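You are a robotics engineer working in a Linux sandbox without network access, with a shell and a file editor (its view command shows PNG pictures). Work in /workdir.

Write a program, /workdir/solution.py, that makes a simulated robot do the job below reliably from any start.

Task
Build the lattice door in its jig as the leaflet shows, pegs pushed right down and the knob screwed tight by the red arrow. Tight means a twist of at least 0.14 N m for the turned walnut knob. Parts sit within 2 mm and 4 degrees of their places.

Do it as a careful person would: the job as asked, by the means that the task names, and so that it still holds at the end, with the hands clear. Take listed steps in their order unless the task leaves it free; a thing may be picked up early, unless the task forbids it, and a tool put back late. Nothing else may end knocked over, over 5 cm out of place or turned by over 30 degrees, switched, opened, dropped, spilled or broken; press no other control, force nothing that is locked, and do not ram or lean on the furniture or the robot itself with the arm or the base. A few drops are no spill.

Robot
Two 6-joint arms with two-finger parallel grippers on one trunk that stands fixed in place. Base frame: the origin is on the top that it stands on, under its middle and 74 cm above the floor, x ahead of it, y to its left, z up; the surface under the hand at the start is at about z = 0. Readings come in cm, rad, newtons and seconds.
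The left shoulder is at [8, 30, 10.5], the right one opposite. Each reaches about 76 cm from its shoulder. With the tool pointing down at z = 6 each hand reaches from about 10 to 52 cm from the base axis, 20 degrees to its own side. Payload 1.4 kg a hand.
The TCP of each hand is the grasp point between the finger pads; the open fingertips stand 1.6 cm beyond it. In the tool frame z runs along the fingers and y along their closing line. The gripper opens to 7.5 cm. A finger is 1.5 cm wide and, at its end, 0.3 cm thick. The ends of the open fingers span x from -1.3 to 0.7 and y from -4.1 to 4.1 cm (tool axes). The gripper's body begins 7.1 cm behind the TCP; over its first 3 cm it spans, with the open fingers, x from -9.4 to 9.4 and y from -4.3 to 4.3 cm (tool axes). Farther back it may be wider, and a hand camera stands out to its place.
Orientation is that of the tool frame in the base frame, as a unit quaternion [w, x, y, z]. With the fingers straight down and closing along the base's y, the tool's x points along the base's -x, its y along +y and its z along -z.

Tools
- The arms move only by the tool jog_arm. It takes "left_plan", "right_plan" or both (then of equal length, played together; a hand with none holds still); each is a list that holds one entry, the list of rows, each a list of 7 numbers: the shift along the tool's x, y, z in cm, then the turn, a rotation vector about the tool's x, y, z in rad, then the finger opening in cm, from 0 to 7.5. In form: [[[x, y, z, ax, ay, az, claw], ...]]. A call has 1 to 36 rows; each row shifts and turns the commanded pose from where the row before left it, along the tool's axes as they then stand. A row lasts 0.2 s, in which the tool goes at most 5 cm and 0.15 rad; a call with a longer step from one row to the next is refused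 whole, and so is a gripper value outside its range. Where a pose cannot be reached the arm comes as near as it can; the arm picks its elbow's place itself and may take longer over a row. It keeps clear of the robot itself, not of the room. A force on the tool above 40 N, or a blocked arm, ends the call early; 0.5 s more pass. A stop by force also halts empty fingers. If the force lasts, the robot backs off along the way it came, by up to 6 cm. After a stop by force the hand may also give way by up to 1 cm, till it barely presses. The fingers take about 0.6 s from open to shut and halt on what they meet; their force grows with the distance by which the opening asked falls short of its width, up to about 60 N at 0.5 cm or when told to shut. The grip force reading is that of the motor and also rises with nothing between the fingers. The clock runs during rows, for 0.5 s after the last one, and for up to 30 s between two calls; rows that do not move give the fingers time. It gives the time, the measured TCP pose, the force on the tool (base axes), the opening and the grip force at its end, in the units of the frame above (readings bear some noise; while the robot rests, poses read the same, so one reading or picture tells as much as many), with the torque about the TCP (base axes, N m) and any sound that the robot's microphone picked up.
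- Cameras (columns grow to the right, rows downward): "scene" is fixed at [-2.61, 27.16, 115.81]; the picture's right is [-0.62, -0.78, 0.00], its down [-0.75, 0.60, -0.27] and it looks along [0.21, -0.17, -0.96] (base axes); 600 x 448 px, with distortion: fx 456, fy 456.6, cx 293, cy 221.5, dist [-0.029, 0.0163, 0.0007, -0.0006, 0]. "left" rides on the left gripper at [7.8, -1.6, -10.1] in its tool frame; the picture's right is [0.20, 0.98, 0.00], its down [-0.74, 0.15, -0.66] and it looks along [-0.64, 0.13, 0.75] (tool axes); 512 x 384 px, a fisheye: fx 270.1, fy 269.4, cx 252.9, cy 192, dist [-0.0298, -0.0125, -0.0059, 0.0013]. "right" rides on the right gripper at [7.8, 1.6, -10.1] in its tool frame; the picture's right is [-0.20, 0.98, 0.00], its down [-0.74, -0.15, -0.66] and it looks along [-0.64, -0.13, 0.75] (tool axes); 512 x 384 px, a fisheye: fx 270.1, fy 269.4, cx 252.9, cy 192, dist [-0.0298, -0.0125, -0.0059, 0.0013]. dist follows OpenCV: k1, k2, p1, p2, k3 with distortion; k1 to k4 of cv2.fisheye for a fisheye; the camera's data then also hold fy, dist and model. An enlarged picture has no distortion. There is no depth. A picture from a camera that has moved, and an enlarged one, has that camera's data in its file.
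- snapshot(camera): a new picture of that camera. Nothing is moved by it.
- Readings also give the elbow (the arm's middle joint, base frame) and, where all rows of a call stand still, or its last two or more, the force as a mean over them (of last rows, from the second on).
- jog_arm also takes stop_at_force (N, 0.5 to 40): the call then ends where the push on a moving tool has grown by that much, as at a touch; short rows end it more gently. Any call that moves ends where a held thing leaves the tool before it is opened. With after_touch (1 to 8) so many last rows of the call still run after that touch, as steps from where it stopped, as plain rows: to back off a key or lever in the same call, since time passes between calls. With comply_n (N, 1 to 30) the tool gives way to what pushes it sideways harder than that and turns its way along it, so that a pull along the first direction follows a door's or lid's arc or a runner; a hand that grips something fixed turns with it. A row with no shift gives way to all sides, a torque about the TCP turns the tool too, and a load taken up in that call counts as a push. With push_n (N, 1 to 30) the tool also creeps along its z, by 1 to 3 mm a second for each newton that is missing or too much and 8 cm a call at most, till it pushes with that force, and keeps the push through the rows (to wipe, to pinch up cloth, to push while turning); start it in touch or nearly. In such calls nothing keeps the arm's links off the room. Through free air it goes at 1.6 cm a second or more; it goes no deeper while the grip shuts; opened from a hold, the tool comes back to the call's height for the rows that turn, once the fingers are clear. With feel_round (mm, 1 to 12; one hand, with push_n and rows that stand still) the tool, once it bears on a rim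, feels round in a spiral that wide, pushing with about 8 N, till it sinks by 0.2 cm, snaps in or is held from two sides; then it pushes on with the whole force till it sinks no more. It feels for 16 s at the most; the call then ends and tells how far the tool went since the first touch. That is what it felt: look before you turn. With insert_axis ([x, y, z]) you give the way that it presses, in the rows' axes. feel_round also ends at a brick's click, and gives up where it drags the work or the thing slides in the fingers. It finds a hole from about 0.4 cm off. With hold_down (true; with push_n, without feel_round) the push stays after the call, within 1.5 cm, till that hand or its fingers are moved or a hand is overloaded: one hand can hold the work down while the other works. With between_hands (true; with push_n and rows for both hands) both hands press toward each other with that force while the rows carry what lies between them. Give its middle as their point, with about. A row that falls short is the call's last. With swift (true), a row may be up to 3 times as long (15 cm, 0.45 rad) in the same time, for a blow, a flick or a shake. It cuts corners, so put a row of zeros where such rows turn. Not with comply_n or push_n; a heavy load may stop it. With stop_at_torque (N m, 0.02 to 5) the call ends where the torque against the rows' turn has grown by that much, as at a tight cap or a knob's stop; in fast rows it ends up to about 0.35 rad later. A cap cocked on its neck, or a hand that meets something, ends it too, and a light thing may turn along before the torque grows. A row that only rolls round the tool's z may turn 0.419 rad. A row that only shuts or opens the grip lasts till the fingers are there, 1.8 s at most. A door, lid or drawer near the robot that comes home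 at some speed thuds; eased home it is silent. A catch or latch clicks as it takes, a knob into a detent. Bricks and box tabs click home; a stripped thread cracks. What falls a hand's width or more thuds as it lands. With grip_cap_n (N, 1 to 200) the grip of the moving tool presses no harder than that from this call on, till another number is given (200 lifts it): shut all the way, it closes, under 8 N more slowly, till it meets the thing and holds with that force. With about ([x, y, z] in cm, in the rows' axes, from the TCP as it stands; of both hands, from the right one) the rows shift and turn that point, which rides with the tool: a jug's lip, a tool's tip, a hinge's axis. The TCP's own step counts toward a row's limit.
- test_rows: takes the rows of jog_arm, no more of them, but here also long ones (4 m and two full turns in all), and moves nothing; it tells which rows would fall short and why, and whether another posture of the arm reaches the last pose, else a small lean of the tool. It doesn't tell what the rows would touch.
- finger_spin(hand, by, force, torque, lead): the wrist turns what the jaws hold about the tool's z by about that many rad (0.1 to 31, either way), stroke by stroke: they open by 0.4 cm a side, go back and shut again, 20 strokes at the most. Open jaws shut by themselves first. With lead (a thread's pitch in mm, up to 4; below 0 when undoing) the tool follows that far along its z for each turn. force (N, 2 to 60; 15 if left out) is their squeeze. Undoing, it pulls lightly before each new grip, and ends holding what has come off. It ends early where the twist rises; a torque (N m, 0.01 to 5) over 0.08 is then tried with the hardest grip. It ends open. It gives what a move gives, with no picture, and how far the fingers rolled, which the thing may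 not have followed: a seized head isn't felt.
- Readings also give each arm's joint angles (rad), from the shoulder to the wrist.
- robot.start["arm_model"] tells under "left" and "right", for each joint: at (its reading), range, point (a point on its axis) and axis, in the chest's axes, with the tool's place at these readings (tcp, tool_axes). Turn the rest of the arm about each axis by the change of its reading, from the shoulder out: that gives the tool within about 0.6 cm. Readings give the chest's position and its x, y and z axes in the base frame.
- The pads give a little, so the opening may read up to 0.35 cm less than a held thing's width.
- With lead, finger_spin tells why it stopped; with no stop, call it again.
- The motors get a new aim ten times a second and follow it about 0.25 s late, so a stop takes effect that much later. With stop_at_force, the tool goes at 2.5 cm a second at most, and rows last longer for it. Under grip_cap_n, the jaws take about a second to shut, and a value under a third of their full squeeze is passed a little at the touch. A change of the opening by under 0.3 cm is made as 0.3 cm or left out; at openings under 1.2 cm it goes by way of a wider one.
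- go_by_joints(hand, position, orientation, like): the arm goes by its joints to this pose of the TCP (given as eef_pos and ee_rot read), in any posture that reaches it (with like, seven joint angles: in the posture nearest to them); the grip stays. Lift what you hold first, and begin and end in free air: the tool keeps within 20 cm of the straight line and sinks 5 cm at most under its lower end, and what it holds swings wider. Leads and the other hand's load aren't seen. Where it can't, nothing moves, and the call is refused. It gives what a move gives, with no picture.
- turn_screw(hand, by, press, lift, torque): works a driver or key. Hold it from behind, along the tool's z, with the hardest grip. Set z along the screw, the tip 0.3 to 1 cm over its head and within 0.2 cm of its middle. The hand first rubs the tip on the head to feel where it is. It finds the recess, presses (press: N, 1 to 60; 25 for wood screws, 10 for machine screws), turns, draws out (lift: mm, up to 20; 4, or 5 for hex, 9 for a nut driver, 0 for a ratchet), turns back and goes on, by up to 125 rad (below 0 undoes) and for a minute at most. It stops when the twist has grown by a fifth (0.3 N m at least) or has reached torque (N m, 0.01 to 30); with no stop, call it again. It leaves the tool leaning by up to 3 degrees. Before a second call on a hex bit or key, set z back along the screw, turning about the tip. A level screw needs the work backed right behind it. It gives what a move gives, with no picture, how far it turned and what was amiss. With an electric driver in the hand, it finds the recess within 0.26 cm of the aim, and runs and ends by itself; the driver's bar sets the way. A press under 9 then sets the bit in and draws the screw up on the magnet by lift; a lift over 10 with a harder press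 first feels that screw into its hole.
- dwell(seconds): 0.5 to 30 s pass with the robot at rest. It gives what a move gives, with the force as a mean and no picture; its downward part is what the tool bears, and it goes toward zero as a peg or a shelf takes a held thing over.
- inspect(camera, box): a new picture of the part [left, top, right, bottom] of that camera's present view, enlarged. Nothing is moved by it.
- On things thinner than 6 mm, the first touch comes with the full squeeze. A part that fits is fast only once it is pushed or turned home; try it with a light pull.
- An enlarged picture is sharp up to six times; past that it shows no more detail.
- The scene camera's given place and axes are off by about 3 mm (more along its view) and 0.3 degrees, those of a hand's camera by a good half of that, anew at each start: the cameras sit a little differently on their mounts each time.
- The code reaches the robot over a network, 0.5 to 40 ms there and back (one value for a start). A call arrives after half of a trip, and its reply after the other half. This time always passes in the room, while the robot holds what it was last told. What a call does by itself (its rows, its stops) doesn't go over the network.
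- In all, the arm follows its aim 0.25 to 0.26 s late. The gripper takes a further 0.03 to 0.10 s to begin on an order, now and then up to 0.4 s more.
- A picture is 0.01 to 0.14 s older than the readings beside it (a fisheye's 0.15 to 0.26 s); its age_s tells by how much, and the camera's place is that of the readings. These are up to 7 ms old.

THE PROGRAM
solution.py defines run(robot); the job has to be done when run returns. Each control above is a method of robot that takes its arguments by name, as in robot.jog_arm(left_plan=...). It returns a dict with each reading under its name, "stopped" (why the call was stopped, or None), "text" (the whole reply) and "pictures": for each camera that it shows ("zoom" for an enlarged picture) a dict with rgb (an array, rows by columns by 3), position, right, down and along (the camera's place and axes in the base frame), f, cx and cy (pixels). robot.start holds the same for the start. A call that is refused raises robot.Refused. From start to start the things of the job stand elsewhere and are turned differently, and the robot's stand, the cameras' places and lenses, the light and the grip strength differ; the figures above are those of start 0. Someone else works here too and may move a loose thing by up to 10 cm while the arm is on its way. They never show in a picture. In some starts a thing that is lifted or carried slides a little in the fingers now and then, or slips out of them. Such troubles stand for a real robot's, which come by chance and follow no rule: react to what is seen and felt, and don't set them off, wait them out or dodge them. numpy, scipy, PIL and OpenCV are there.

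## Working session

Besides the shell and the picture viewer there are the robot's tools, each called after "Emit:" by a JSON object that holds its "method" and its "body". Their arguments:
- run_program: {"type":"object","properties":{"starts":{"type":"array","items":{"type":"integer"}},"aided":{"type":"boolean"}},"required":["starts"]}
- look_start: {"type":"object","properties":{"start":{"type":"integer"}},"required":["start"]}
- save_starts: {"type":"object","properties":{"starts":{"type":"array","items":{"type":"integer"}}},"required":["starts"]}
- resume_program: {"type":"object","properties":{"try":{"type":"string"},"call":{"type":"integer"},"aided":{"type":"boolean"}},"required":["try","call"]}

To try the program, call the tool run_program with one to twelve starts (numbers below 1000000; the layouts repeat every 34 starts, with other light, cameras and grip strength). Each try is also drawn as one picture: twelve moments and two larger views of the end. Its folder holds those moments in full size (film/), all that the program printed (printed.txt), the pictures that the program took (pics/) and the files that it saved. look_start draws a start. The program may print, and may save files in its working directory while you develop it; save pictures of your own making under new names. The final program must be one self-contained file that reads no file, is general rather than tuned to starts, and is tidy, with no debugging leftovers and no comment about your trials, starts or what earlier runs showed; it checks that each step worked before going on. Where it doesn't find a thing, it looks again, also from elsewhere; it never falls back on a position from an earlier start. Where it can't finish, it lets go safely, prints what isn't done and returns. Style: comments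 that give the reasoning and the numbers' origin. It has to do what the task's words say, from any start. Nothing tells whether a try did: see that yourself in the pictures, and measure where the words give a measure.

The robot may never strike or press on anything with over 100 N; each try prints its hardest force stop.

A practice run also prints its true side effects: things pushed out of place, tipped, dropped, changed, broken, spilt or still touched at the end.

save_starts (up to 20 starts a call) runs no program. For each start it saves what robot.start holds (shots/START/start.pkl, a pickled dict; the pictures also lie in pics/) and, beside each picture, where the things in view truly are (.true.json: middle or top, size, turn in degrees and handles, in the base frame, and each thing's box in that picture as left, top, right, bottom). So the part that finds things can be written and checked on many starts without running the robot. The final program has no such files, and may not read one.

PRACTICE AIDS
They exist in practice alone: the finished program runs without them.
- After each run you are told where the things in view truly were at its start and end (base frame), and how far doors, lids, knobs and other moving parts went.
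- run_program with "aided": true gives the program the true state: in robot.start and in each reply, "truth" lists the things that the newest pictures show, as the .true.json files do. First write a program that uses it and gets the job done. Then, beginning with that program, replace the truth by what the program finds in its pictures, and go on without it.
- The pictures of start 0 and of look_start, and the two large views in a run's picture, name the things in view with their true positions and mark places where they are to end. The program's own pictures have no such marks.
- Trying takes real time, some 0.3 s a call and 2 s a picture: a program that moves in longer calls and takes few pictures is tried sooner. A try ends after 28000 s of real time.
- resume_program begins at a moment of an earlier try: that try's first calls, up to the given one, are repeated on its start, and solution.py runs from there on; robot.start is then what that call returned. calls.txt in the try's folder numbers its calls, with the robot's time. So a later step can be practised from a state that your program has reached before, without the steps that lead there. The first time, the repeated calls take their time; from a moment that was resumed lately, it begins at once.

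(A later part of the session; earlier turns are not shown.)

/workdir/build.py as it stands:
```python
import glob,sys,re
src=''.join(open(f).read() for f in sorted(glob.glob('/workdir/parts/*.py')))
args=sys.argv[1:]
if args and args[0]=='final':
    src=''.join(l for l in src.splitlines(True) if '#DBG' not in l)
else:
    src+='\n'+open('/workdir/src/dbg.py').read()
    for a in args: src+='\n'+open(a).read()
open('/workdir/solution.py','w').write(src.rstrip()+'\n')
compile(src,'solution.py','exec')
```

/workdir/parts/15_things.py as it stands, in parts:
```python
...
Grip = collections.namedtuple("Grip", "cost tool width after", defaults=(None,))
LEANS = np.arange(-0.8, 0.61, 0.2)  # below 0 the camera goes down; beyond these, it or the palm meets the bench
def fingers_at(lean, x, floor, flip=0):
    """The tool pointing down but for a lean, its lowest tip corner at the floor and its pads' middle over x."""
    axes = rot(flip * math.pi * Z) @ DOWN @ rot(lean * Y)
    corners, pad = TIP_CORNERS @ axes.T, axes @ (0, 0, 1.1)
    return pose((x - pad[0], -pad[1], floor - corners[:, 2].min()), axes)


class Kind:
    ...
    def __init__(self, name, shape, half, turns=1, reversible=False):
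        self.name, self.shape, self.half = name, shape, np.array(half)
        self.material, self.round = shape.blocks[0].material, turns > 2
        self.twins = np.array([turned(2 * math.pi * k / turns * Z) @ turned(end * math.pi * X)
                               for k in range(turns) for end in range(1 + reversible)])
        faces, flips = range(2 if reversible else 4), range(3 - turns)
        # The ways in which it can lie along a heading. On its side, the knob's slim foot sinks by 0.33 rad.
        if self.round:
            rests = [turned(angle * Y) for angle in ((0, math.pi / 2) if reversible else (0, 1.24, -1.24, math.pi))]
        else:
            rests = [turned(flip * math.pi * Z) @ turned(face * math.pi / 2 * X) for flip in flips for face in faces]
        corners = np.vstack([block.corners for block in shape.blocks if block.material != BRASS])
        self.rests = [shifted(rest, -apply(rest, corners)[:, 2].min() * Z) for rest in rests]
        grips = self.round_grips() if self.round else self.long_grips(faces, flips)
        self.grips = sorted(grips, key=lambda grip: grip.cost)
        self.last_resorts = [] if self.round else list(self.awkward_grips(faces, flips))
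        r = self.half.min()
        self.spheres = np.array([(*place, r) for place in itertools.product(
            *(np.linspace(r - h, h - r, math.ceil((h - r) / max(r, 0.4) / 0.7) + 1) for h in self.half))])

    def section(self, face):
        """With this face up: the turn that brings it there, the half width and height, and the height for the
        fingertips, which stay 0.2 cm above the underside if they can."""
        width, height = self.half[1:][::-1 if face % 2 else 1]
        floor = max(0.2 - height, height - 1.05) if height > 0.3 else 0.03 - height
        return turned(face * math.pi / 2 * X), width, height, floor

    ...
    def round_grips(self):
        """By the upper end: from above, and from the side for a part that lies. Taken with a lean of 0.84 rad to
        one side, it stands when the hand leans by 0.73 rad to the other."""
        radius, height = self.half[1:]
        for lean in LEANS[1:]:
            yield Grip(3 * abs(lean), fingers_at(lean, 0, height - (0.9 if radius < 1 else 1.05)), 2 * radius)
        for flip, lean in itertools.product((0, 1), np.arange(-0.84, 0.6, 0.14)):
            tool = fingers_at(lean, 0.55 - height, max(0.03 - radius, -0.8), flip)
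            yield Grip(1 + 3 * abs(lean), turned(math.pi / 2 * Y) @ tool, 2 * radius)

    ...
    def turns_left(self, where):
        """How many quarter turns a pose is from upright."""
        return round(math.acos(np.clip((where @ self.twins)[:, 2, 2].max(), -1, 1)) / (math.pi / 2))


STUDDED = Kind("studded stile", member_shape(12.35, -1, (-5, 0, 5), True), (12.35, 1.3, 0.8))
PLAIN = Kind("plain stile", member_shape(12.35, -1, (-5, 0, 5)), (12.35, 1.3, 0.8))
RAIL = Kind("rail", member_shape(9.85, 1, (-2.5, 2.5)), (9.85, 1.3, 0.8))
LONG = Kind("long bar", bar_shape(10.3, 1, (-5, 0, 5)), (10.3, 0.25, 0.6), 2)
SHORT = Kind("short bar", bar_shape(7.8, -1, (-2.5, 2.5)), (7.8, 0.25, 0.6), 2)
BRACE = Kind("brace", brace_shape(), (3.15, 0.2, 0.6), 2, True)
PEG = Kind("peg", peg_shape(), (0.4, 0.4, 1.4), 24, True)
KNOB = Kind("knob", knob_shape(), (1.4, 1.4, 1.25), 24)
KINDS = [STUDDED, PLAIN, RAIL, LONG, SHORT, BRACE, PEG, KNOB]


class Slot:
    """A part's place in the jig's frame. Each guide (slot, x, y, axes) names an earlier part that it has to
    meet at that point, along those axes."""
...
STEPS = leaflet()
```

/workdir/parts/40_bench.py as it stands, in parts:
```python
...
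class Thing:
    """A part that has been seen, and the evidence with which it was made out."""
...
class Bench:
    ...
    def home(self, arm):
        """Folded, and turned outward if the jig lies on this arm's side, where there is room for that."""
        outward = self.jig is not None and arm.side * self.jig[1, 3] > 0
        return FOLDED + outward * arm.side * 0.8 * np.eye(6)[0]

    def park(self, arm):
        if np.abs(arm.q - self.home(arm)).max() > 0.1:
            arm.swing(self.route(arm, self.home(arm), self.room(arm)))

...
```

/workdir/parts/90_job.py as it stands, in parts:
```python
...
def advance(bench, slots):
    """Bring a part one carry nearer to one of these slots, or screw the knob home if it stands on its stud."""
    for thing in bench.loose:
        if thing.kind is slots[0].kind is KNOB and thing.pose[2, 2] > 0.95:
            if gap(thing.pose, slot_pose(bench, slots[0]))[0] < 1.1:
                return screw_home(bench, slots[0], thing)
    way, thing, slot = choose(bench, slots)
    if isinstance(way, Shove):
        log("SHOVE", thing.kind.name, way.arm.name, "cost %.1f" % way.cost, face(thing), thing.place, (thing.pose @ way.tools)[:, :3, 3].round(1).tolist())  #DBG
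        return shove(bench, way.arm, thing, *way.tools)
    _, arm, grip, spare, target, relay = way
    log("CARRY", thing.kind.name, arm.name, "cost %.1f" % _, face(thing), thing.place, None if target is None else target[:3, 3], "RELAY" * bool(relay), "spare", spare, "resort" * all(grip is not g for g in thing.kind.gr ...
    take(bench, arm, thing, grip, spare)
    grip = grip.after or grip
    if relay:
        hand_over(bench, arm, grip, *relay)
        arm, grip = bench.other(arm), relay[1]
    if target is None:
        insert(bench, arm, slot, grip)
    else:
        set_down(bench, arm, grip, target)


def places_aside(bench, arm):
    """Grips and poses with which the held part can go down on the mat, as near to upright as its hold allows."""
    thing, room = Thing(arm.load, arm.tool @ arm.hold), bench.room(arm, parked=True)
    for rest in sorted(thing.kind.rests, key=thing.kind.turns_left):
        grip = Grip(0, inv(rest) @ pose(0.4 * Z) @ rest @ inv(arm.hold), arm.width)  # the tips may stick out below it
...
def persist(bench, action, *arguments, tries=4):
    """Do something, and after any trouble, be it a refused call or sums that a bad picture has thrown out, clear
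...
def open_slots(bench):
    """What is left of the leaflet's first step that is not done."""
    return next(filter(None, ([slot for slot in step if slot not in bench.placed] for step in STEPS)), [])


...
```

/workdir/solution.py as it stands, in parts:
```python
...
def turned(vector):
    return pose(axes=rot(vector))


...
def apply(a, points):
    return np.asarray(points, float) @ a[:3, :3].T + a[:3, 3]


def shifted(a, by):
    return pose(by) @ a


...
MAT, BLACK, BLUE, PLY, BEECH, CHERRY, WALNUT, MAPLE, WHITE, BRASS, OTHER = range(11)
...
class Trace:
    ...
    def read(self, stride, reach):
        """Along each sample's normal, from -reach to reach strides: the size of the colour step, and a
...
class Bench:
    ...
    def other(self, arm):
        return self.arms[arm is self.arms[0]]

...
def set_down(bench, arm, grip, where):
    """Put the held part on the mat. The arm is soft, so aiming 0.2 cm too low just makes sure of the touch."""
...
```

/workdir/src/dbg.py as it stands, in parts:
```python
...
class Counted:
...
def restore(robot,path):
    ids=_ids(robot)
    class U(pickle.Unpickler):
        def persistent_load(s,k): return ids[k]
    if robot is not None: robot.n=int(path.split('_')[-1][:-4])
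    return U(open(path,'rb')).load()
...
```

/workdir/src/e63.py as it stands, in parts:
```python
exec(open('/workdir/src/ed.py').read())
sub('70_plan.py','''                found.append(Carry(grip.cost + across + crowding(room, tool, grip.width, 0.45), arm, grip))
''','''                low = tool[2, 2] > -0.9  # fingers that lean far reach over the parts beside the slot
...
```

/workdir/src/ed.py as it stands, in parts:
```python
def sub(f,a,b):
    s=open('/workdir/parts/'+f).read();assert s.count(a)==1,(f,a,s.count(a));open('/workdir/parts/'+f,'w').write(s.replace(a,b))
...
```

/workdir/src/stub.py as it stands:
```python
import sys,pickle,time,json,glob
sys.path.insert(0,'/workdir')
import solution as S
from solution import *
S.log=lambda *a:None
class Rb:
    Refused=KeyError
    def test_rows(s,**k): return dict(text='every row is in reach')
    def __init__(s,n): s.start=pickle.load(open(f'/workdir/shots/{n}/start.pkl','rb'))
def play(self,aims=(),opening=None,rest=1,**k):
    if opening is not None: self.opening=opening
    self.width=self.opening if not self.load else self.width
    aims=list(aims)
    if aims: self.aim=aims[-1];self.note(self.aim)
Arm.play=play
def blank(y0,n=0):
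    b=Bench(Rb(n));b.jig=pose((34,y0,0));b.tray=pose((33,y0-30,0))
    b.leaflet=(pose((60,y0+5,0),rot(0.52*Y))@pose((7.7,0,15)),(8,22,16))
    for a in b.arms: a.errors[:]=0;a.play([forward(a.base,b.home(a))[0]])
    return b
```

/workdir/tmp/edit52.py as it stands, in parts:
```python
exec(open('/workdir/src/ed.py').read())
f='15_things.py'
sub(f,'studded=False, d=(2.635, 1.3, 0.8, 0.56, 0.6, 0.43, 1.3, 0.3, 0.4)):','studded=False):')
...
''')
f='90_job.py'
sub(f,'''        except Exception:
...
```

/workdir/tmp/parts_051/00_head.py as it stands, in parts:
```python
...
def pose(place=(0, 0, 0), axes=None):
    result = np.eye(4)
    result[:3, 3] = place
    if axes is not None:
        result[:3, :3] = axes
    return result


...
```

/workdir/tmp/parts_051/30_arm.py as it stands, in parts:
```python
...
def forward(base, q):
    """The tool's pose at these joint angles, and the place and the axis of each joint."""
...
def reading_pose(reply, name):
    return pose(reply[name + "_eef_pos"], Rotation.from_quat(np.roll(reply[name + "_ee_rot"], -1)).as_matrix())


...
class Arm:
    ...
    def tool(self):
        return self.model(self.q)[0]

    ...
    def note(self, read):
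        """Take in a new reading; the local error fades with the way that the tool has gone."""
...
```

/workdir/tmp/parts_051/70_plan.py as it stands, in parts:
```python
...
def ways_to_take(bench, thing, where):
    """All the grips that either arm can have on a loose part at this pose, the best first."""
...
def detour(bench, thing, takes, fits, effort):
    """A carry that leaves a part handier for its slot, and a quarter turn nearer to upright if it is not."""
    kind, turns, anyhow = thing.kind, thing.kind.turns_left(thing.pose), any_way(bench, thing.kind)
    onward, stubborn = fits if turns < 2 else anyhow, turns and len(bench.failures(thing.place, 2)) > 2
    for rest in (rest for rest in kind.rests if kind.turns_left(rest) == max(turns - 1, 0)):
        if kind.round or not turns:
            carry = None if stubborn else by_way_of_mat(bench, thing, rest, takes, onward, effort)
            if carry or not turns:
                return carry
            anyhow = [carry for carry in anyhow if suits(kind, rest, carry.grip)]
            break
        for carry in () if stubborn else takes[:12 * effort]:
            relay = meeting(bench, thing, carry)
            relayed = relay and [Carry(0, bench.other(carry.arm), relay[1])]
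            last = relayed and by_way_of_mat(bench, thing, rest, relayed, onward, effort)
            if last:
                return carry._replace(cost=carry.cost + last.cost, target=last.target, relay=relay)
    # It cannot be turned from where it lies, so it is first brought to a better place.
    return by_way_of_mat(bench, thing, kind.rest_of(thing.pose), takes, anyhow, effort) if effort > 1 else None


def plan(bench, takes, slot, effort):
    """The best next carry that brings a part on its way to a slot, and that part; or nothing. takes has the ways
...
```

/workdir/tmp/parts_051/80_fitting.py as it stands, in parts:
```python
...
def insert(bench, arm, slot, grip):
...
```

```bash
cd /workdir; rm -rf tmp/parts_052; cp -r parts tmp/parts_052; python3 build.py final; cp solution.py tmp/final_052.py
cat > tmp/e.py <<'EOF'
exec(open('/workdir/src/ed.py').read())
sub('15_things.py','''        corners = np.vstack([block.corners for block in shape.blocks if block.material != BRASS])
        self.rests = [shifted(rest, -apply(rest, corners)[:, 2].min() * Z) for rest in rests]
''','''        self.rests = [self.grounded(rest) for rest in rests]
''')
sub('15_things.py','''    def section(self, face):
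''','''    def grounded(self, turn):
        """The pose in which the part has this turn and just touches the ground."""
        corners = np.vstack([block.corners for block in self.shape.blocks if block.material != BRASS])
        return shifted(turn, -apply(turn, corners)[:, 2].min() * Z)

    def section(self, face):
''')
sub('15_things.py','''        one side, it stands when the hand leans by 0.73 rad to the other."""
        radius, height = self.half[1:]
''','''        one side, it stands when the hand leans by 0.73 rad to the other. An upturned knob is taken by its head too."""
        radius, height = self.half[1:]
        for lean in LEANS if radius > 1 else ():
            yield Grip(1 + abs(lean), turned(math.pi * X) @ fingers_at(lean, 0, 0.15 - height), 2 * radius)
''')
sub('15_things.py','''KINDS = [STUDDED, PLAIN, RAIL, LONG, SHORT, BRACE, PEG, KNOB]
''','''KINDS = [STUDDED, PLAIN, RAIL, LONG, SHORT, BRACE, PEG, KNOB]
# No hand can turn an upturned knob as far as it lies. But tipped by over 1.06 rad, it has its weight beyond the rim
# of its head, and falls the rest of the way by itself.
TIPPED = KNOB.grounded(turned((math.pi - 1.35) * Y))
''')
sub('70_plan.py','''    for rest in (rest for rest in kind.rests if kind.turns_left(rest) == max(turns - 1, 0)):
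''','''    rests = [rest for rest in kind.rests if kind.turns_left(rest) == max(turns - 1, 0)]
    for rest in [TIPPED] if kind is KNOB and turns == 2 else rests:
''')
sub('90_job.py','''    else:
        set_down(bench, arm, grip, target)


def places_aside''','''    else:
        set_down(bench, arm, grip, target)
        if thing.kind.round and thing.kind.turns_left(target):  # it may roll off
            bench.hints.append(bench.loose.pop().place)


def places_aside''')
EOF
python3 tmp/e.py; python3 build.py; sed -n 2760,2790p runs/052_start85/calls.txt | cut -c1-160; grep -n "def look_round" -A60 parts/50_survey.py
```

```text
2760 1655.9 s test_rows
2761 1659.8 s jog_arm
2762 1659.9 s test_rows
2763 1663.0 s jog_arm
2764 1663.0 s inspect
2765 1663.0 s inspect
2766 1663.3 s test_rows
2767 1666.2 s jog_arm
2768 1666.2 s inspect
2769 1666.2 s inspect
2770 1666.2 s inspect
2771 1666.2 s inspect
2772 1667.2 s test_rows
2773 1667.2 s test_rows
2774 1667.3 s test_rows
2775 1674.2 s jog_arm
2776 1674.3 s test_rows
2777 1678.0 s jog_arm
2778 1678.0 s inspect
2779 1678.1 s test_rows
2780 1680.6 s jog_arm
2781 1680.7 s inspect
2782 1680.7 s test_rows
2783 1682.8 s jog_arm
2784 1682.8 s inspect
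2785 1682.9 s test_rows
2786 1684.8 s jog_arm
2787 1684.8 s inspect
2788 1684.9 s test_rows
2789 1690.8 s jog_arm
2790 1690.8 s inspect
516:def look_round(bench, place):
517-    """Find what lies unknown within 18 cm of a place, and in an enlarged picture what is small and nearer."""
518-    place = place * [1, 1, 0]
519-    views = scan(bench, [place])
520-    if views:
521-        near = bench.view(nearer_arm(bench, place), place + 12 * np.array([X, Y, -X, -Y]))
522-        examine_all(bench, find_strips(bench, [near] + views, place, 18))
523-    inventory(bench)  #DBG
524-
525-
```

```bash
cd /workdir; cat > src/t40.py <<'EOF'
import sys;sys.path.insert(0,'/workdir/src')
from stub import *
class R2(Rb):
    def __init__(s): s.start=None
def load():
    b=restore(None,'/workdir/runs/053_start85/cp_330.pkl');r=R2();b.robot=r
    for a in b.arms: a.robot=r;a.play([forward(a.base,b.home(a))[0]])
    b.loose=[]
    for st in STEPS[:-1]:
        for s in st: b.placed[s]=Thing(s.kind,b.jig@s.pose)
    return b
b=load()
print(b.jig[:3,3],b.tray[:3,3],[a.foot for a in b.arms])
for at in [(12,-16),(14,-14),(17,-18),(12,-10),(10,10),(15,0),(20,20),(40,-45),(50,30),(20,-45),(55,-20)]:
    b.loose=[Thing(KNOB,pose((*at,0))@KNOB.rests[3])]
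    th=b.loose[0];t=time.time()
    takes=ways_to_take(b,th,th.pose)
    print(at,[(c.arm.name[0],round(c.cost,1),round(math.asin(c.grip.tool[0,2]),1)) for c in takes])
    for effort in (1,4):
        p=plan(b,{th:takes},STEPS[-1][0],effort)
        if p:
            c=p[0];print('   ',effort,c.arm.name,round(c.cost,1),round(math.asin(c.grip.tool[0,2]),1),c.target[:3,3].round(1),KNOB.turns_left(c.target),'%.1fs'%(time.time()-t));break
    else: print('    none')
EOF
timeout 500 python3 src/t40.py
```

```text
[34.324 22.139  0.   ] [32.995 -9.42   0.   ] [array([  2.969, -28.676,  10.606]), array([ 7.105, 30.937, 10.526])]
(12, -16) [('r', np.float64(1.0), 0.0), ('l', np.float64(1.0), 0.0), ('r', np.float64(1.2), -0.2), ('l', np.float64(1.2), -0.2), ('r', np.float64(1.2), 0.2), ('l', np.float64(1.2), 0.2), ('r', np.float64(1.4), -0.4), ('l', np.float64(1.4), -0.4), ('r', np.float64(1.4), 0.4), ('l', np.float64(1.4), 0.4), ('r', np.float64(1.6), -0.6), ('r', np.float64(1.6), 0.6), ('l', np.float64(1.6), 0.6), ('r', np.float64(1.8), 0.8), ('l', np.float64(1.8), 0.8)]
    1 right 3.0 -0.6 [14.7 -0.3  1.6] 1 0.3s
(14, -14) [('r', np.float64(1.0), 0.0), ('l', np.float64(1.0), 0.0), ('r', np.float64(1.2), -0.2), ('l', np.float64(1.2), -0.2), ('l', np.float64(1.2), 0.2), ('r', np.float64(1.4), -0.4), ('l', np.float64(1.4), -0.4), ('r', np.float64(1.4), 0.4), ('l', np.float64(1.4), 0.4), ('r', np.float64(1.6), -0.6), ('r', np.float64(1.6), 0.6), ('l', np.float64(1.6), 0.6), ('r', np.float64(1.8), 0.8), ('l', np.float64(1.8), 0.8), ('r', np.float64(1.9), 0.2)]
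    1 right 3.0 -0.6 [14.7 -0.3  1.6] 1 0.2s
(17, -18) [('r', np.float64(1.0), 0.0), ('r', np.float64(1.2), -0.2), ('l', np.float64(1.2), -0.2), ('r', np.float64(1.2), 0.2), ('r', np.float64(1.4), -0.4), ('l', np.float64(1.4), -0.4), ('r', np.float64(1.4), 0.4), ('r', np.float64(1.6), -0.6), ('r', np.float64(1.6), 0.6), ('l', np.float64(1.6), 0.6), ('r', np.float64(1.8), 0.8), ('l', np.float64(1.8), 0.8)]
    1 right 3.0 -0.6 [14.7 -0.3  1.6] 1 0.2s
(12, -10) [('r', np.float64(1.0), 0.0), ('l', np.float64(1.0), 0.0), ('r', np.float64(1.2), -0.2), ('l', np.float64(1.2), -0.2), ('r', np.float64(1.2), 0.2), ('l', np.float64(1.2), 0.2), ('r', np.float64(1.4), -0.4), ('l', np.float64(1.4), -0.4), ('r', np.float64(1.4), 0.4), ('l', np.float64(1.4), 0.4), ('r', np.float64(1.6), -0.6), ('r', np.float64(1.6), 0.6), ('l', np.float64(1.6), 0.6), ('r', np.float64(1.8), 0.8), ('l', np.float64(1.8), 0.8)]
    1 right 3.0 -0.6 [14.7 -0.3  1.6] 1 0.2s
(10, 10) [('r', np.float64(1.0), 0.0), ('l', np.float64(1.0), 0.0), ('r', np.float64(1.2), -0.2), ('l', np.float64(1.2), -0.2), ('r', np.float64(1.2), 0.2), ('l', np.float64(1.2), 0.2), ('r', np.float64(1.4), -0.4), ('l', np.float64(1.4), -0.4), ('r', np.float64(1.4), 0.4), ('l', np.float64(1.4), 0.4), ('r', np.float64(1.6), -0.6), ('l', np.float64(1.6), -0.6), ('r', np.float64(1.6), 0.6), ('l', np.float64(1.6), 0.6), ('l', np.float64(1.8), 0.8), ('r', np.float64(2.2), 0.8)]
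    1 right 3.0 -0.6 [14.7 -0.3  1.6] 1 0.2s
(15, 0) [('r', np.float64(1.0), 0.0), ('l', np.float64(1.0), 0.0), ('r', np.float64(1.2), -0.2), ('l', np.float64(1.2), -0.2), ('r', np.float64(1.2), 0.2), ('l', np.float64(1.2), 0.2), ('r', np.float64(1.4), -0.4), ('l', np.float64(1.4), -0.4), ('r', np.float64(1.4), 0.4), ('l', np.float64(1.4), 0.4), ('r', np.float64(1.6), 0.6), ('l', np.float64(1.6), 0.6), ('r', np.float64(1.8), 0.8), ('l', np.float64(1.8), 0.8)]
    1 right 3.0 0.8 [14.7 -0.3  1.6] 1 0.3s
(20, 20) [('l', np.float64(1.0), 0.0), ('l', np.float64(1.2), -0.2), ('l', np.float64(1.4), -0.4), ('r', np.float64(1.4), 0.4), ('l', np.float64(1.4), 0.4), ('r', np.float64(1.6), 0.6), ('l', np.float64(1.6), 0.6), ('l', np.float64(1.7), -0.6), ('r', np.float64(1.8), 0.8), ('l', np.float64(1.8), 0.8), ('l', np.float64(3.1), 0.2)]
    1 left 3.0 -0.6 [28.2 56.3  1.6] 1 0.2s
(40, -45) [('r', np.float64(1.0), 0.0), ('r', np.float64(1.2), -0.2), ('r', np.float64(1.2), 0.2), ('r', np.float64(1.4), -0.4), ('r', np.float64(1.4), 0.4), ('r', np.float64(1.6), -0.6), ('r', np.float64(1.6), 0.6), ('r', np.float64(1.8), 0.8)]
    1 right 3.0 -0.6 [14.7 -0.3  1.6] 1 0.1s
(50, 30) [('l', np.float64(1.4), 0.4), ('l', np.float64(1.6), 0.6), ('l', np.float64(1.8), 0.8), ('l', np.float64(5.2), -0.2), ('l', np.float64(5.2), 0.2), ('l', np.float64(5.4), 0.0), ('l', np.float64(5.7), -0.4)]
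    1 left 3.0 0.8 [14.7 -0.3  1.6] 1 0.1s
(20, -45) [('r', np.float64(1.0), 0.0), ('r', np.float64(1.2), -0.2), ('r', np.float64(1.2), 0.2), ('r', np.float64(1.4), -0.4), ('r', np.float64(1.4), 0.4), ('r', np.float64(1.6), -0.6), ('r', np.float64(1.6), 0.6), ('r', np.float64(1.8), 0.8)]
    1 right 3.0 -0.6 [14.7 -0.3  1.6] 1 0.1s
(55, -20) [('r', np.float64(1.4), -0.4), ('r', np.float64(1.4), 0.4), ('r', np.float64(1.6), -0.6), ('r', np.float64(1.6), 0.6), ('r', np.float64(1.8), 0.8)]
    1 right 3.0 -0.6 [14.7 -0.3  1.6] 1 0.1s
```

```bash
cd /workdir; cat > src/x81.py <<'EOF'
def revive(robot,cp):
    robot=Counted(robot,0,900);bench=restore(robot,cp);bench.robot=robot
    for a in bench.arms:
        a.robot=robot;a.reply=robot.start;a.note(reading_pose(robot.start,a.name));a.aim=a.read;a.astray=True;a.lag=np.zeros(6)
        a.opening=a.width=min(robot.start[a.name+'_width'],7.5);a.load=a.hold=None
    return bench
def run(robot):
    bench=revive(robot,'/workdir/runs/053_start85/cp_330.pkl')
    bench.loose=[]
    for st in STEPS[:-1]:
        for s in st: bench.placed[s]=Thing(s.kind,bench.jig@s.pose)
    for a in bench.arms: bench.park(a)
    bench.hints=[np.array([12.,-16,1])]
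    persist(bench,fit_one,tries=6)
    print('open',len(open_slots(bench)))
    persist(bench,withdraw,tries=2)
EOF
python3 build.py src/x81.py; sed -n 1,12p runs/052_start85/calls.txt
```

```text
1 0.1 s test_rows
2 2.4 s jog_arm
3 2.4 s test_rows
4 5.0 s jog_arm
5 5.0 s inspect
6 6.2 s test_rows
7 11.5 s jog_arm
8 11.5 s inspect
9 12.6 s inspect
10 12.6 s inspect
11 12.9 s test_rows
12 20.6 s jog_arm
```

Emit:
{"method": "resume_program", "body": {"try": "052_start85", "call": 2767}}

```text
start 85: the program ran to its end; ended at 2177 s after 676 calls; force stops 0; side effects: none; picture: runs/054_start85/film.png
truly, at the start (base frame, cm): studded cherry stile middle [26.7, 40.7, 1.2], turned -1.0 degrees; cherry door rail middle [35.5, 54.1, 0.8], turned -178.0 degrees; plain cherry stile middle [32.4, 48.5, 0.8], turned 2.0 degrees; cherry door rail middle [21.9, 71.1, 0.8], turned 80.0 degrees; long lattice bar middle [33.5, 2.5, 1.5], turned 0.0 degrees; long lattice bar middle [33.5, -0.5, 1.5], turned 0.0 degrees; short lattice bar middle [33.5, -3.5, 1.5], turned 0.0 degrees; short lattice bar middle [15.8, -4.4, 0.6], turned 114.0 degrees; short lattice bar middle [33.5, -9.5, 1.5], turned 0.0 degrees; pointed walnut brace middle [20.0, -21.1, 1.1], turned 179.0 degrees; walnut peg middle [24.8, -25.6, 1.4], turned 72.0 degrees; pointed walnut brace middle [55.0, -20.7, 0.6], turned 109.0 degrees; walnut peg middle [41.5, -28.1, 1.4], turned 154.0 degrees; pointed walnut brace middle [43.8, -5.1, 1.5], turned 106.0 degrees; walnut peg middle [39.1, -21.5, 2.3], turned -90.0 degrees; pointed walnut brace middle [55.6, -5.1, 0.6], turned -38.0 degrees
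truly, at the end (base frame, cm): studded cherry stile middle [25.5, 22.0, 2.4], turned -90.0 degrees; cherry door rail middle [34.1, 33.1, 2.0], turned 180.0 degrees; plain cherry stile middle [42.6, 21.9, 2.0], turned 90.0 degrees; cherry door rail middle [34.0, 10.9, 2.0], turned 0.0 degrees; long lattice bar middle [36.5, 22.0, 2.2], turned -90.0 degrees; long lattice bar middle [31.5, 22.0, 2.2], turned -90.0 degrees; short lattice bar middle [34.1, 17.0, 2.2], turned 0.0 degrees; short lattice bar middle [34.1, 22.0, 2.2], turned 180.0 degrees; short lattice bar middle [34.1, 27.0, 2.2], turned 0.0 degrees; pointed walnut brace middle [29.0, 29.5, 2.2], turned 45.0 degrees; walnut peg middle [25.4, 10.9, 2.6], turned 11.0 degrees; pointed walnut brace middle [39.1, 14.5, 2.2], turned -136.0 degrees; walnut peg middle [42.6, 10.9, 2.6], turned -79.0 degrees; pointed walnut brace middle [29.1, 14.5, 2.2], turned 135.0 degrees; walnut peg middle [42.6, 33.0, 2.6], turned 169.0 degrees; pointed walnut brace middle [39.0, 29.4, 2.2], turned -46.0 degrees
Setback at 1772 s: no knob was to be had.
The knob is down and took a twist of 0.23 N m.
open 0
```

```bash
cd /workdir; cut -c1-220 runs/054_start85/log.txt | head -120; ls runs/054_start85 | wc -l
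```

```text
   0   SYNC left True [-0.071  0.022 -0.12  -0.357 -0.16   0.472]
   0 [0, 0, 0, 0, 0, 0, 0, 0] 
   1   SYNC right True [-0.026 -0.012  0.018  0.355 -0.307 -0.46 ]
   2   bearings right 1 [ 0.124  0.017 -0.067]
   7   bearings left 1 [0.046 0.013 0.049]
   8   bearings left 1 [ 0.008 -0.064 -0.254]
  10   bearings left 1 [0.014 0.004 0.075]
  11   bearings left 1 [0.017 0.07  0.161]
  13   bearings left 1 [ 0.081 -0.006  0.112]
  20 tray [0.47, 0.29] [ -0.482 -31.576   0.029   0.028   0.099   0.1  ]
  23 pinned 0.47 [ -0.458 -31.481   0.      0.      0.      0.046]
  33   bearings right 1 [-0.027 -0.156 -0.185]
  39 id [  9.992 -13.963   0.6  ] 2 [('knob', '-z', 747, (389, 394, 0.3, 0.2)), ('knob', '-z', 742, (387, 390, 0.3, 0.2)), ('knob', '-z', 736, (378, 395, 0.3, 0.2)), ('knob', '-z', 736, (394, 385, 0.3, 0.2))] []
  43   bearings left 2 [-0.043  0.096  0.071]
  45   bearings left 1 [ 0.134  0.067 -0.082]
  47   bearings left 1 [ 0.04   0.009 -0.001]
  48 id [28.779 12.657  1.8  ] 3 [] []
  50   bearings left 1 [ 0.102 -0.036  0.038]
  54 id [40.636 31.853  3.4  ] 3 [] []
  54 [0, 0, 0, 0, 0, 0, 0, 1] kno-z(10,-14,1.3)
  54 TROUBLE no knob was to be had
  63 CARRY knob left cost 3.1 -z [  9.829 -13.807   1.25 ] [14.715 -0.345  1.6  ]  spare 2.0  
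  65   sight 0.53 112 [-0.149  0.285 -0.062 -0.387 -0.128  1.211] arm [ 0.043  0.117 -0.61 ] ends True
  65   sight 0.46 121 [ 0.026  0.    -0.039 -0.02  -0.29  -0.289] arm [-0.017  0.023 -0.14 ] ends True
  66   grasp miss [-0.009 -0.003  0.007 -0.075 -0.043 -0.104] sag [-0.018  0.075 -0.188] 0.0
  67   width 2.62 2.8 56.9
  68   hold 0.36 72 [-0.162 -0.023 -0.089 -0.073 -0.469  0.029] sd [0.022 0.008 0.031 0.505 0.298 0.498]
  70   hold 0.44 72 [ 0.069  0.03   0.031  0.161  0.632 -0.094] sd [0.019 0.007 0.027 0.711 0.279 0.71 ]
  72   set down [-0.271  0.014 -0.052 -0.15  -0.158 -0.021]
  75   bearings right 1 [-0.158 -0.155  0.007]
  77   bearings right 1 [-0.023 -0.176 -0.263]
  78   RRT right 15 1 2
  82 id [15.768 -0.936  0.6  ] 2 [('knob', '-x', 480, (321, 221, 0.4, 0.2)), ('knob', '-x', 477, (319, 219, 0.4, 0.2))] []
  82 [0, 0, 0, 0, 0, 0, 0, 1] kno-x(16,-1,1.3)
  98 CARRY knob right cost 3.9 -x [15.98  -0.554  1.267] [18.314 -0.441  1.267]  spare 2.0  
  99   sight 0.33 90 [ 0.025 -0.213  0.097  0.841 -4.721 -0.782] arm [ 0.007 -0.014 -0.028] ends True
 100   sight 0.28 118 [ 0.001 -0.029  0.015  0.271 -0.695 -0.796] arm [ 0.014 -0.029 -0.005] ends True
 101   grasp miss [ 0.056 -0.027 -0.008  0.19   0.064 -0.118] sag [-0.103 -0.047 -0.214] 0.0
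 101   width 2.64 2.8 57.4
 102   hold 0.40 97 [-0.058 -0.006  0.089  0.054  0.56  -0.277] sd [0.012 0.006 0.02  0.625 0.202 0.237]
 105   hold 0.49 97 [-0.05  -0.017  0.015  0.042  0.353  0.013] sd [0.01  0.005 0.016 0.862 0.12  0.271]
 106   set down [ 0.039 -0.016  0.078  0.271 -0.05  -0.06 ]
 109   bearings right 1 [-0.076 -0.058 -0.036]
 111   bearings right 1 [-0.074 -0.161 -0.249]
 113   bearings right 1 [-0.048 -0.034 -0.128]
 119 id [19.243 -1.495  0.6  ] 3 [('knob', '-x', 663, (385, 304, 0.2, 0.2)), ('knob', '-x', 580, (385, 275, 0.4, 0.2))] []
 120 [0, 0, 0, 0, 0, 0, 0, 1] kno-x(18,-1,1.3)
 133 CARRY knob left cost 2.1 -x [18.181 -0.546  1.267] [14.715 -0.345  1.25 ]  spare 2.0  
 137   sight 0.63 55 [-0.184 -0.359 -0.148 -1.213 -2.564 -3.408] arm [ 0.009  0.025 -0.081] ends True
 138   sight 0.61 56 [ 0.005  0.004 -0.015  0.618  0.612  0.243] arm [0.011 0.003 0.003] ends True
 139   grasp miss [ 0.053 -0.021  0.086  0.047 -0.138 -0.292] sag [ 0.086 -0.006  0.112] 0.0
 140   width 2.64 2.8 57.3
 141   hold 0.73 34 [-0.059 -0.198 -0.11   0.217  1.051  0.098] sd [0.015 0.004 0.02  0.542 0.681 0.539]
 144   hold 0.87 34 [ 0.073  0.237  0.035  0.589 -0.307 -0.162] sd [0.015 0.005 0.021 0.64  0.704 0.659]
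 146   set down [-0.059 -0.076  0.364 -0.521  0.434  0.22 ]
 154 CARRY knob left cost 0.5 +z [14.657 -0.421  1.25 ] None  spare 2.0  
 155   sight 0.60 71 [ 0.166 -0.049  0.053 -0.427  0.197  5.866] arm [-0.016  0.012 -0.246] ends True
 156   sight 0.58 77 [ 0.036  0.026  0.01  -0.206  0.063  1.278] arm [-0.035 -0.02  -0.022] ends True
 157   grasp miss [ 0.012 -0.002 -0.073  0.154  0.061 -0.041] sag [ 0.112  0.005 -0.168] 0.0
 157   width 2.62 2.8 57.0
 158   hold 0.71 55 [ 0.018 -0.069 -0.125  0.223 -0.086 -0.116] sd [0.014 0.005 0.021 0.161 0.146 0.564]
 162   watched True
 163   align 0.61 1261 [-0.    -0.05   0.059] [0.006 0.007 0.008 0.031 0.053 0.023]
 164   side 0.50 1874 [-0.052  0.04  -0.197] eye [-0.161 -0.863  0.479]
 164   hold 0.56 59 [ 0.024  0.003 -0.03  -0.063 -0.233  0.016] sd [0.005 0.012 0.008 0.197 0.175 0.204]
 164   hold 0.52 112 [-0.019  0.053  0.032 -0.946 -0.067  0.075] sd [0.003 0.004 0.003 0.225 0.116 0.564]
 166   align 0.61 1214 [ 0.007  0.043 -0.057] [0.005 0.006 0.007 0.029 0.051 0.024]
 167   side 0.51 1770 [0.006 0.012 0.012] eye [-0.157 -0.845  0.511]
 167   hold 0.59 58 [-0.     0.004  0.007 -0.07  -0.025  0.02 ] sd [0.004 0.012 0.008 0.189 0.148 0.204]
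 167   hold 0.58 111 [-0.003 -0.001 -0.007  0.371  0.024  0.362] sd [0.003 0.004 0.003 0.194 0.095 0.531]
 170    above [ 0.1 -0.  10.4] far [-0.  10.4] roll -0.1
 172          [1.4 1.1 5.9] far [1.1 5.9] roll 0.3
 173   align 0.62 1175 [-0.083 -0.005 -0.01 ] [0.005 0.006 0.007 0.03  0.053 0.025]
 174   side 0.52 1716 [-0.087  0.01   0.038] eye [-0.157 -0.838  0.523]
 174   hold 0.51 57 [ 0.012  0.003 -0.02  -0.077  0.369  0.021] sd [0.005 0.012 0.009 0.193 0.161 0.204]
 175   hold 0.55 111 [-0.001  0.     0.002  0.036 -0.004 -0.12 ] sd [0.003 0.004 0.003 0.198 0.099 0.536]
 175    seen  [0.2 0.4 6.2] far [0.4 6.2] roll 0.2
 189   sweep left 1.9000000000000001 -2.2
 192   knob 0.59 69 [-0.096  0.016  0.513] arm [-0.106  0.066 -0.064]
 198   free 0.02 2.72 7.3
 201   knob 0.58 80 [-0.045  0.058  0.426] arm [-0.089  0.115 -0.119]
 208   free -0.01 2.72 6.5
 211   knob 0.59 80 [-0.118  0.049  0.361] arm [-0.03   0.128 -0.047]
 218   free 0.04 2.7 9.7
 221   knob 0.60 80 [-0.1    0.023  0.319] arm [-0.086  0.164 -0.091]
 228   free 0.06 2.7 13.5
 231   knob 0.56 80 [-0.133  0.049  0.227] arm [-0.041  0.094 -0.051]
 238   free 0.0 2.7 11.9
 241   knob 0.58 80 [-0.091  0.027  0.196] arm [-0.075  0.088 -0.1  ]
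 248   free 0.02 2.7 11.5
 251   knob 0.58 80 [-0.094  0.046  0.114] arm [-0.049  0.1   -0.083]
 259   free 0.02 2.7 11.2
 262   knob 0.61 80 [-0.052  0.042  0.053] arm [-0.061  0.075 -0.059]
 264   twist -0.01 22.3
 265   twist 0.02 22.3
 266   twist 0.02 22.6
 267   twist 0.05 22.3
 268   twist 0.00 22.7
 269   twist -0.01 22.1
 270   twist 0.03 21.9
 271   twist 0.01 22.4
 272   twist -0.01 21.9
 273   twist 0.03 22.1
 274   twist 0.05 22.3
 275   twist 0.03 22.2
 277   twist 0.02 22.6
 278   twist 0.05 22.2
 279   twist 0.05 22.2
 280   twist 0.01 22.2
 282   twist -0.02 22.3
 285   knob 0.57 80 [-0.102  0.034 -0.   ] arm [-0.034  0.11  -0.022]
 288   twist 0.01 21.9
 289   twist 0.03 22.0
 290   twist 0.02 22.0
 291   twist 0.04 22.7
 293   twist 0.02 22.5
 294   twist 0.01 22.1
 295   twist 0.04 21.8
 296   twist 0.02 22.4
 297   twist 0.03 22.1
44
```

View /workdir/runs/054_start85/film.png

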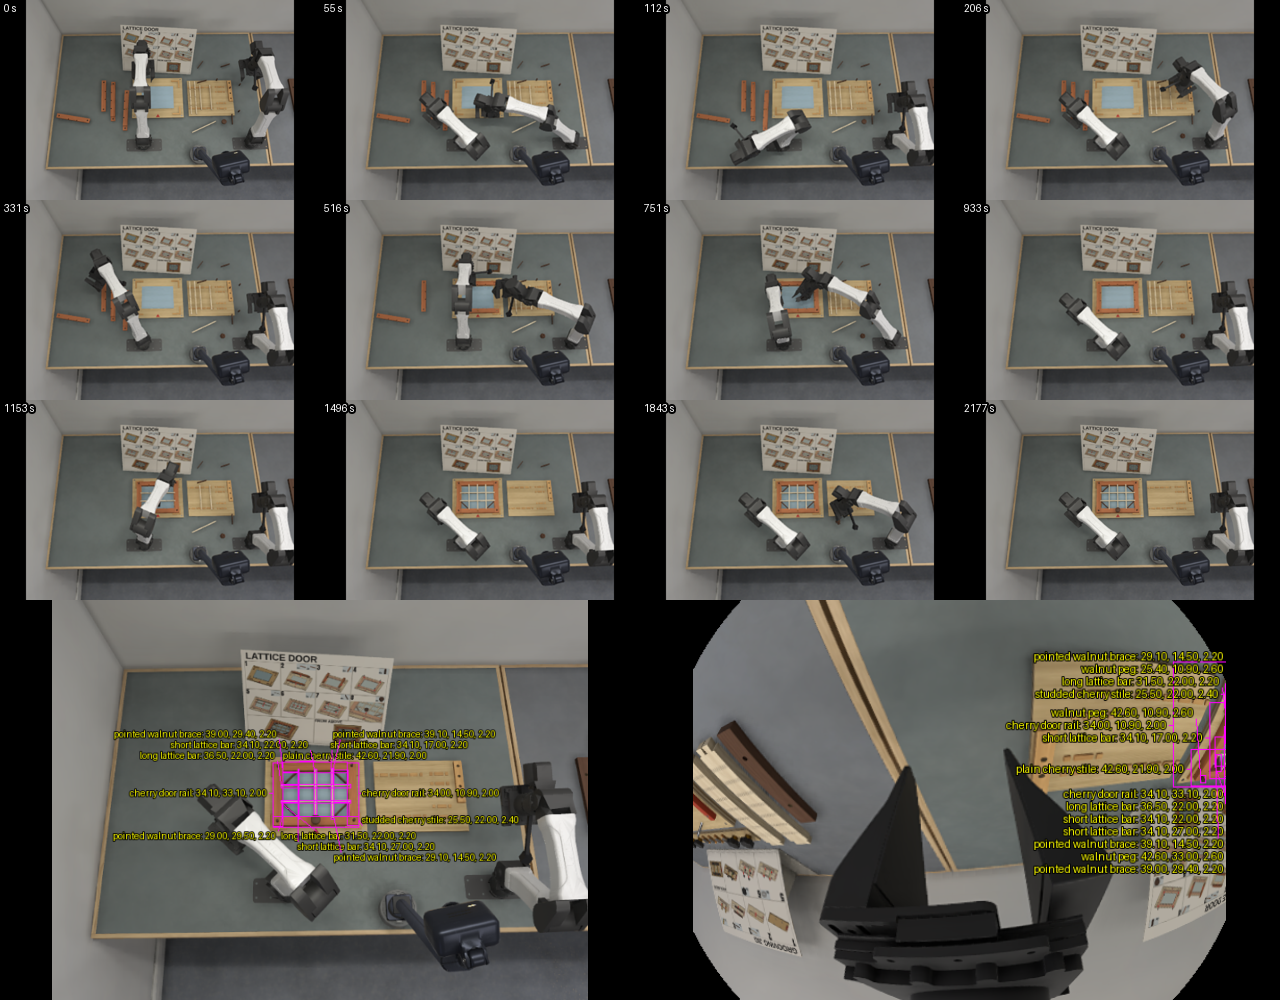

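```bash
cd /workdir; python3 build.py final; python3 src/names.py; wc solution.py; awk 'length>120' solution.py | wc -l; sed -n 1,190p solution.py
```

```text
unused globals {'MAT', 'finger_shape'}
unused attrs set() unused methods {'__init__'}
lines 2766 long 0 120
  2766  20173 150228 solution.py
0
"""Build the lattice door in its jig.

The arms' readings are degrees off and the joints of the door have about half a millimetre of play, so the
work is guided by sight: models of the jig and of the parts are fitted to the edges in enlarged pictures.
The jig tells where a hand truly is, the fit of a held part tells how it sits in the fingers, and the hand
is moved till the part stands over its place. Lengths are in cm, angles in rad; a pose is a 4 x 4 matrix.
"""
import collections
import itertools
import math

import cv2
import numpy as np
from scipy.linalg import block_diag
from scipy.spatial import ConvexHull
from scipy.spatial.distance import cdist
from scipy.spatial.transform import Rotation

# ---------------------------------------------------------------------------------------------- geometry

X, Y, Z = np.eye(3)


def unit(v):
    return v / (np.linalg.norm(v, axis=-1, keepdims=True) + 1e-12)


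def rot(vector):
    return cv2.Rodrigues(np.asarray(vector, float))[0]


def rotvec(matrix):
    return Rotation.from_matrix(matrix).as_rotvec()


def swung(a, b):
    """The shortest turn from one direction to another."""
    return rot(unit(np.cross(a, b)) * math.atan2(np.linalg.norm(np.cross(a, b)), a @ b))


def pose(place=(0, 0, 0), axes=None):
    result = np.eye(4)
    result[:3, 3] = place
    if axes is not None:
        result[:3, :3] = axes
    return result


def turned(vector):
    return pose(axes=rot(vector))


def inv(a):
    return pose(-a[:3, :3].T @ a[:3, 3], a[:3, :3].T)


def apply(a, points):
    return np.asarray(points, float) @ a[:3, :3].T + a[:3, 3]


def shifted(a, by):
    return pose(by) @ a


def twist(six):
    """A small motion, given as three shifts and three turns, as a pose."""
    return pose(six[:3], rot(six[3:]))


def untwist(a):
    return np.concatenate([a[:3, 3], rotvec(a[:3, :3])])


def spread(frame, deviations):
    """The covariance of a twist that has these standard deviations in a frame, as seen outside that frame."""
    axes = frame[:3, :3]
    carry = np.block([[axes, np.cross(frame[:3, 3], axes.T).T], [0 * axes, axes]]) * deviations
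    return carry @ carry.T


def blend(a, b, share):
    """The pose that lies this share of the straight way from a to b."""
    axes = a[:3, :3] @ rot(share * rotvec(a[:3, :3].T @ b[:3, :3]))
    return pose(a[:3, 3] + share * (b[:3, 3] - a[:3, 3]), axes)


def gap(a, b):
    """The distance and the angle between two poses."""
    cosine = (np.sum(a[:3, :3] * b[:3, :3]) - 1) / 2
    return float(np.linalg.norm(a[:3, 3] - b[:3, 3])), math.acos(min(1.0, max(-1.0, cosine)))


def line(start, end, step):
    """Poses along the straight way, at most a step (and 0.04 rad for each cm of it) apart."""
    distance, angle = gap(start, end)
    count = max(1, math.ceil(max(distance / step, angle / min(0.13, 0.04 * step + 0.01))))
    return [blend(start, end, (k + 1) / count) for k in range(count)]


def heading(vector):
    return math.atan2(vector[1], vector[0])


# ------------------------------------------------------------------------------------------------ shapes

MAT, BLACK, BLUE, PLY, BEECH, CHERRY, WALNUT, MAPLE, WHITE, BRASS, OTHER = range(11)


class Block:
    """A convex piece of one material: its corners, its faces' planes and its edges."""

    def __init__(self, corners, material):
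        hull = ConvexHull(corners)
        self.corners, self.material = hull.points[hull.vertices], material
        self.planes = hull.equations[np.unique(np.round(hull.equations, 5) + 0.0, axis=0, return_index=True)[1]]
        self.edges = []
        for i, (triangle, beside) in enumerate(zip(hull.simplices, hull.neighbors)):
            for k, j in enumerate(beside):
                one, other = hull.equations[i, :3], hull.equations[j, :3]
                if j > i and one @ other < 0.99999:
                    self.edges.append((*hull.points[np.delete(triangle, k)], one, other))

    def depth(self, points):
        """How far points lie inside (negative outside)."""
        return -(points @ self.planes[:, :3].T + self.planes[:, 3]).max(axis=-1)


def box(xs, ys, zs, material):
    return Block(list(itertools.product(xs, ys, zs)), material)


def lathe(profile, material, at=(0, 0)):
    """A round piece about an upright axis, from (radius, height) pairs."""
    angles = np.arange(24) * math.pi / 12
    return Block([(at[0] + r * math.cos(a), at[1] + r * math.sin(a), z) for r, z in profile for a in angles], material)


def ring(x, y, z, radius):
    angles = np.arange(13) * math.pi / 6
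    radius *= 1.025  # the middles of the twelve chords then lie on the circle
    return [(x + radius * math.cos(a), y + radius * math.sin(a), z) for a in angles]


class Shape:
    """A rigid union of blocks, with sample points along the edges that show and along marks on top faces."""

    def __init__(self, blocks, marks=(), spacing=0.3):
        self.blocks = blocks
        corners = np.vstack([b.corners for b in blocks])
        self.low, self.high = corners.min(axis=0), corners.max(axis=0)
        most = max(len(b.planes) for b in blocks)
        self.planes = np.array([np.resize(b.planes, (most, 4)) for b in blocks])
        lines = [(*edge, b.material) for b in blocks for edge in b.edges]
        lines += [(np.array(a), np.array(b), Z, Z, OTHER) for mark in marks for a, b in zip(mark, mark[1:])]
        rows = []
        for a, b, one, other, material in lines:
            length = np.linalg.norm(b - a)
            count = max(math.ceil(length / spacing), 2 if length > 0.35 else 1)
            for share in (np.arange(count) + 0.5) / count:
                rows.append([*(a + share * (b - a)), *(b - a) / count, *one, *other, material])
        rows = np.array(rows)
        points, one, other = rows[:, :3], rows[:, 6:9], rows[:, 9:12]
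        # An edge that lies within the union, or on a face that runs on into the next block, does not show.
        covered = [self.depth(points + 0.01 * (a - 0.5 * b)) > 0 for a, b in ((one, other), (other, one))]
        hollow = self.depth(points + 0.01 * (one + other)) > 0
        mark = rows[:, 12] == OTHER
        keep = mark | ~(covered[0] | covered[1]) | (hollow & (covered[0] != covered[1]))
        self.rows, self.hollow = rows[keep], (hollow | mark)[keep]
        self.hollow_face = np.where(covered[0][:, None], other, one)[keep]
        self.smooth = (np.sum(one * other, axis=1) > 0.5)[keep] & ~self.hollow

    def depth(self, points):
        return -(points @ self.planes[..., :3].transpose(0, 2, 1) + self.planes[:, None, :, 3]).max(axis=2).min(axis=0)

    def hides(self, eye, points, margin):
        """Which points (in the shape's frame) lie behind the shape, grown by a margin, as seen from eye."""
        rays = points - eye
        with np.errstate(divide="ignore", invalid="ignore"):
            a, b = (self.low - margin - eye) / rays, (self.high + margin - eye) / rays
            hidden = np.maximum(np.minimum(a, b).max(axis=1), 0) < np.minimum(np.maximum(a, b).min(axis=1), 1)
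            if hidden.any():
                slope = self.planes[..., :3] @ rays[hidden].T
                cross = (margin - self.planes[..., 3] - self.planes[..., :3] @ eye)[..., None] / slope
                enter, leave = np.where(slope < 0, cross, 0).max(axis=1), np.where(slope >= 0, cross, 1).min(axis=1)
                hidden[hidden] = (np.maximum(enter, 0) < np.minimum(leave, 1)).any(axis=0)
        return hidden


# ------------------------------------------------------------------------------- the jig and the parts
# All sizes were measured in enlarged pictures of the things themselves.
```

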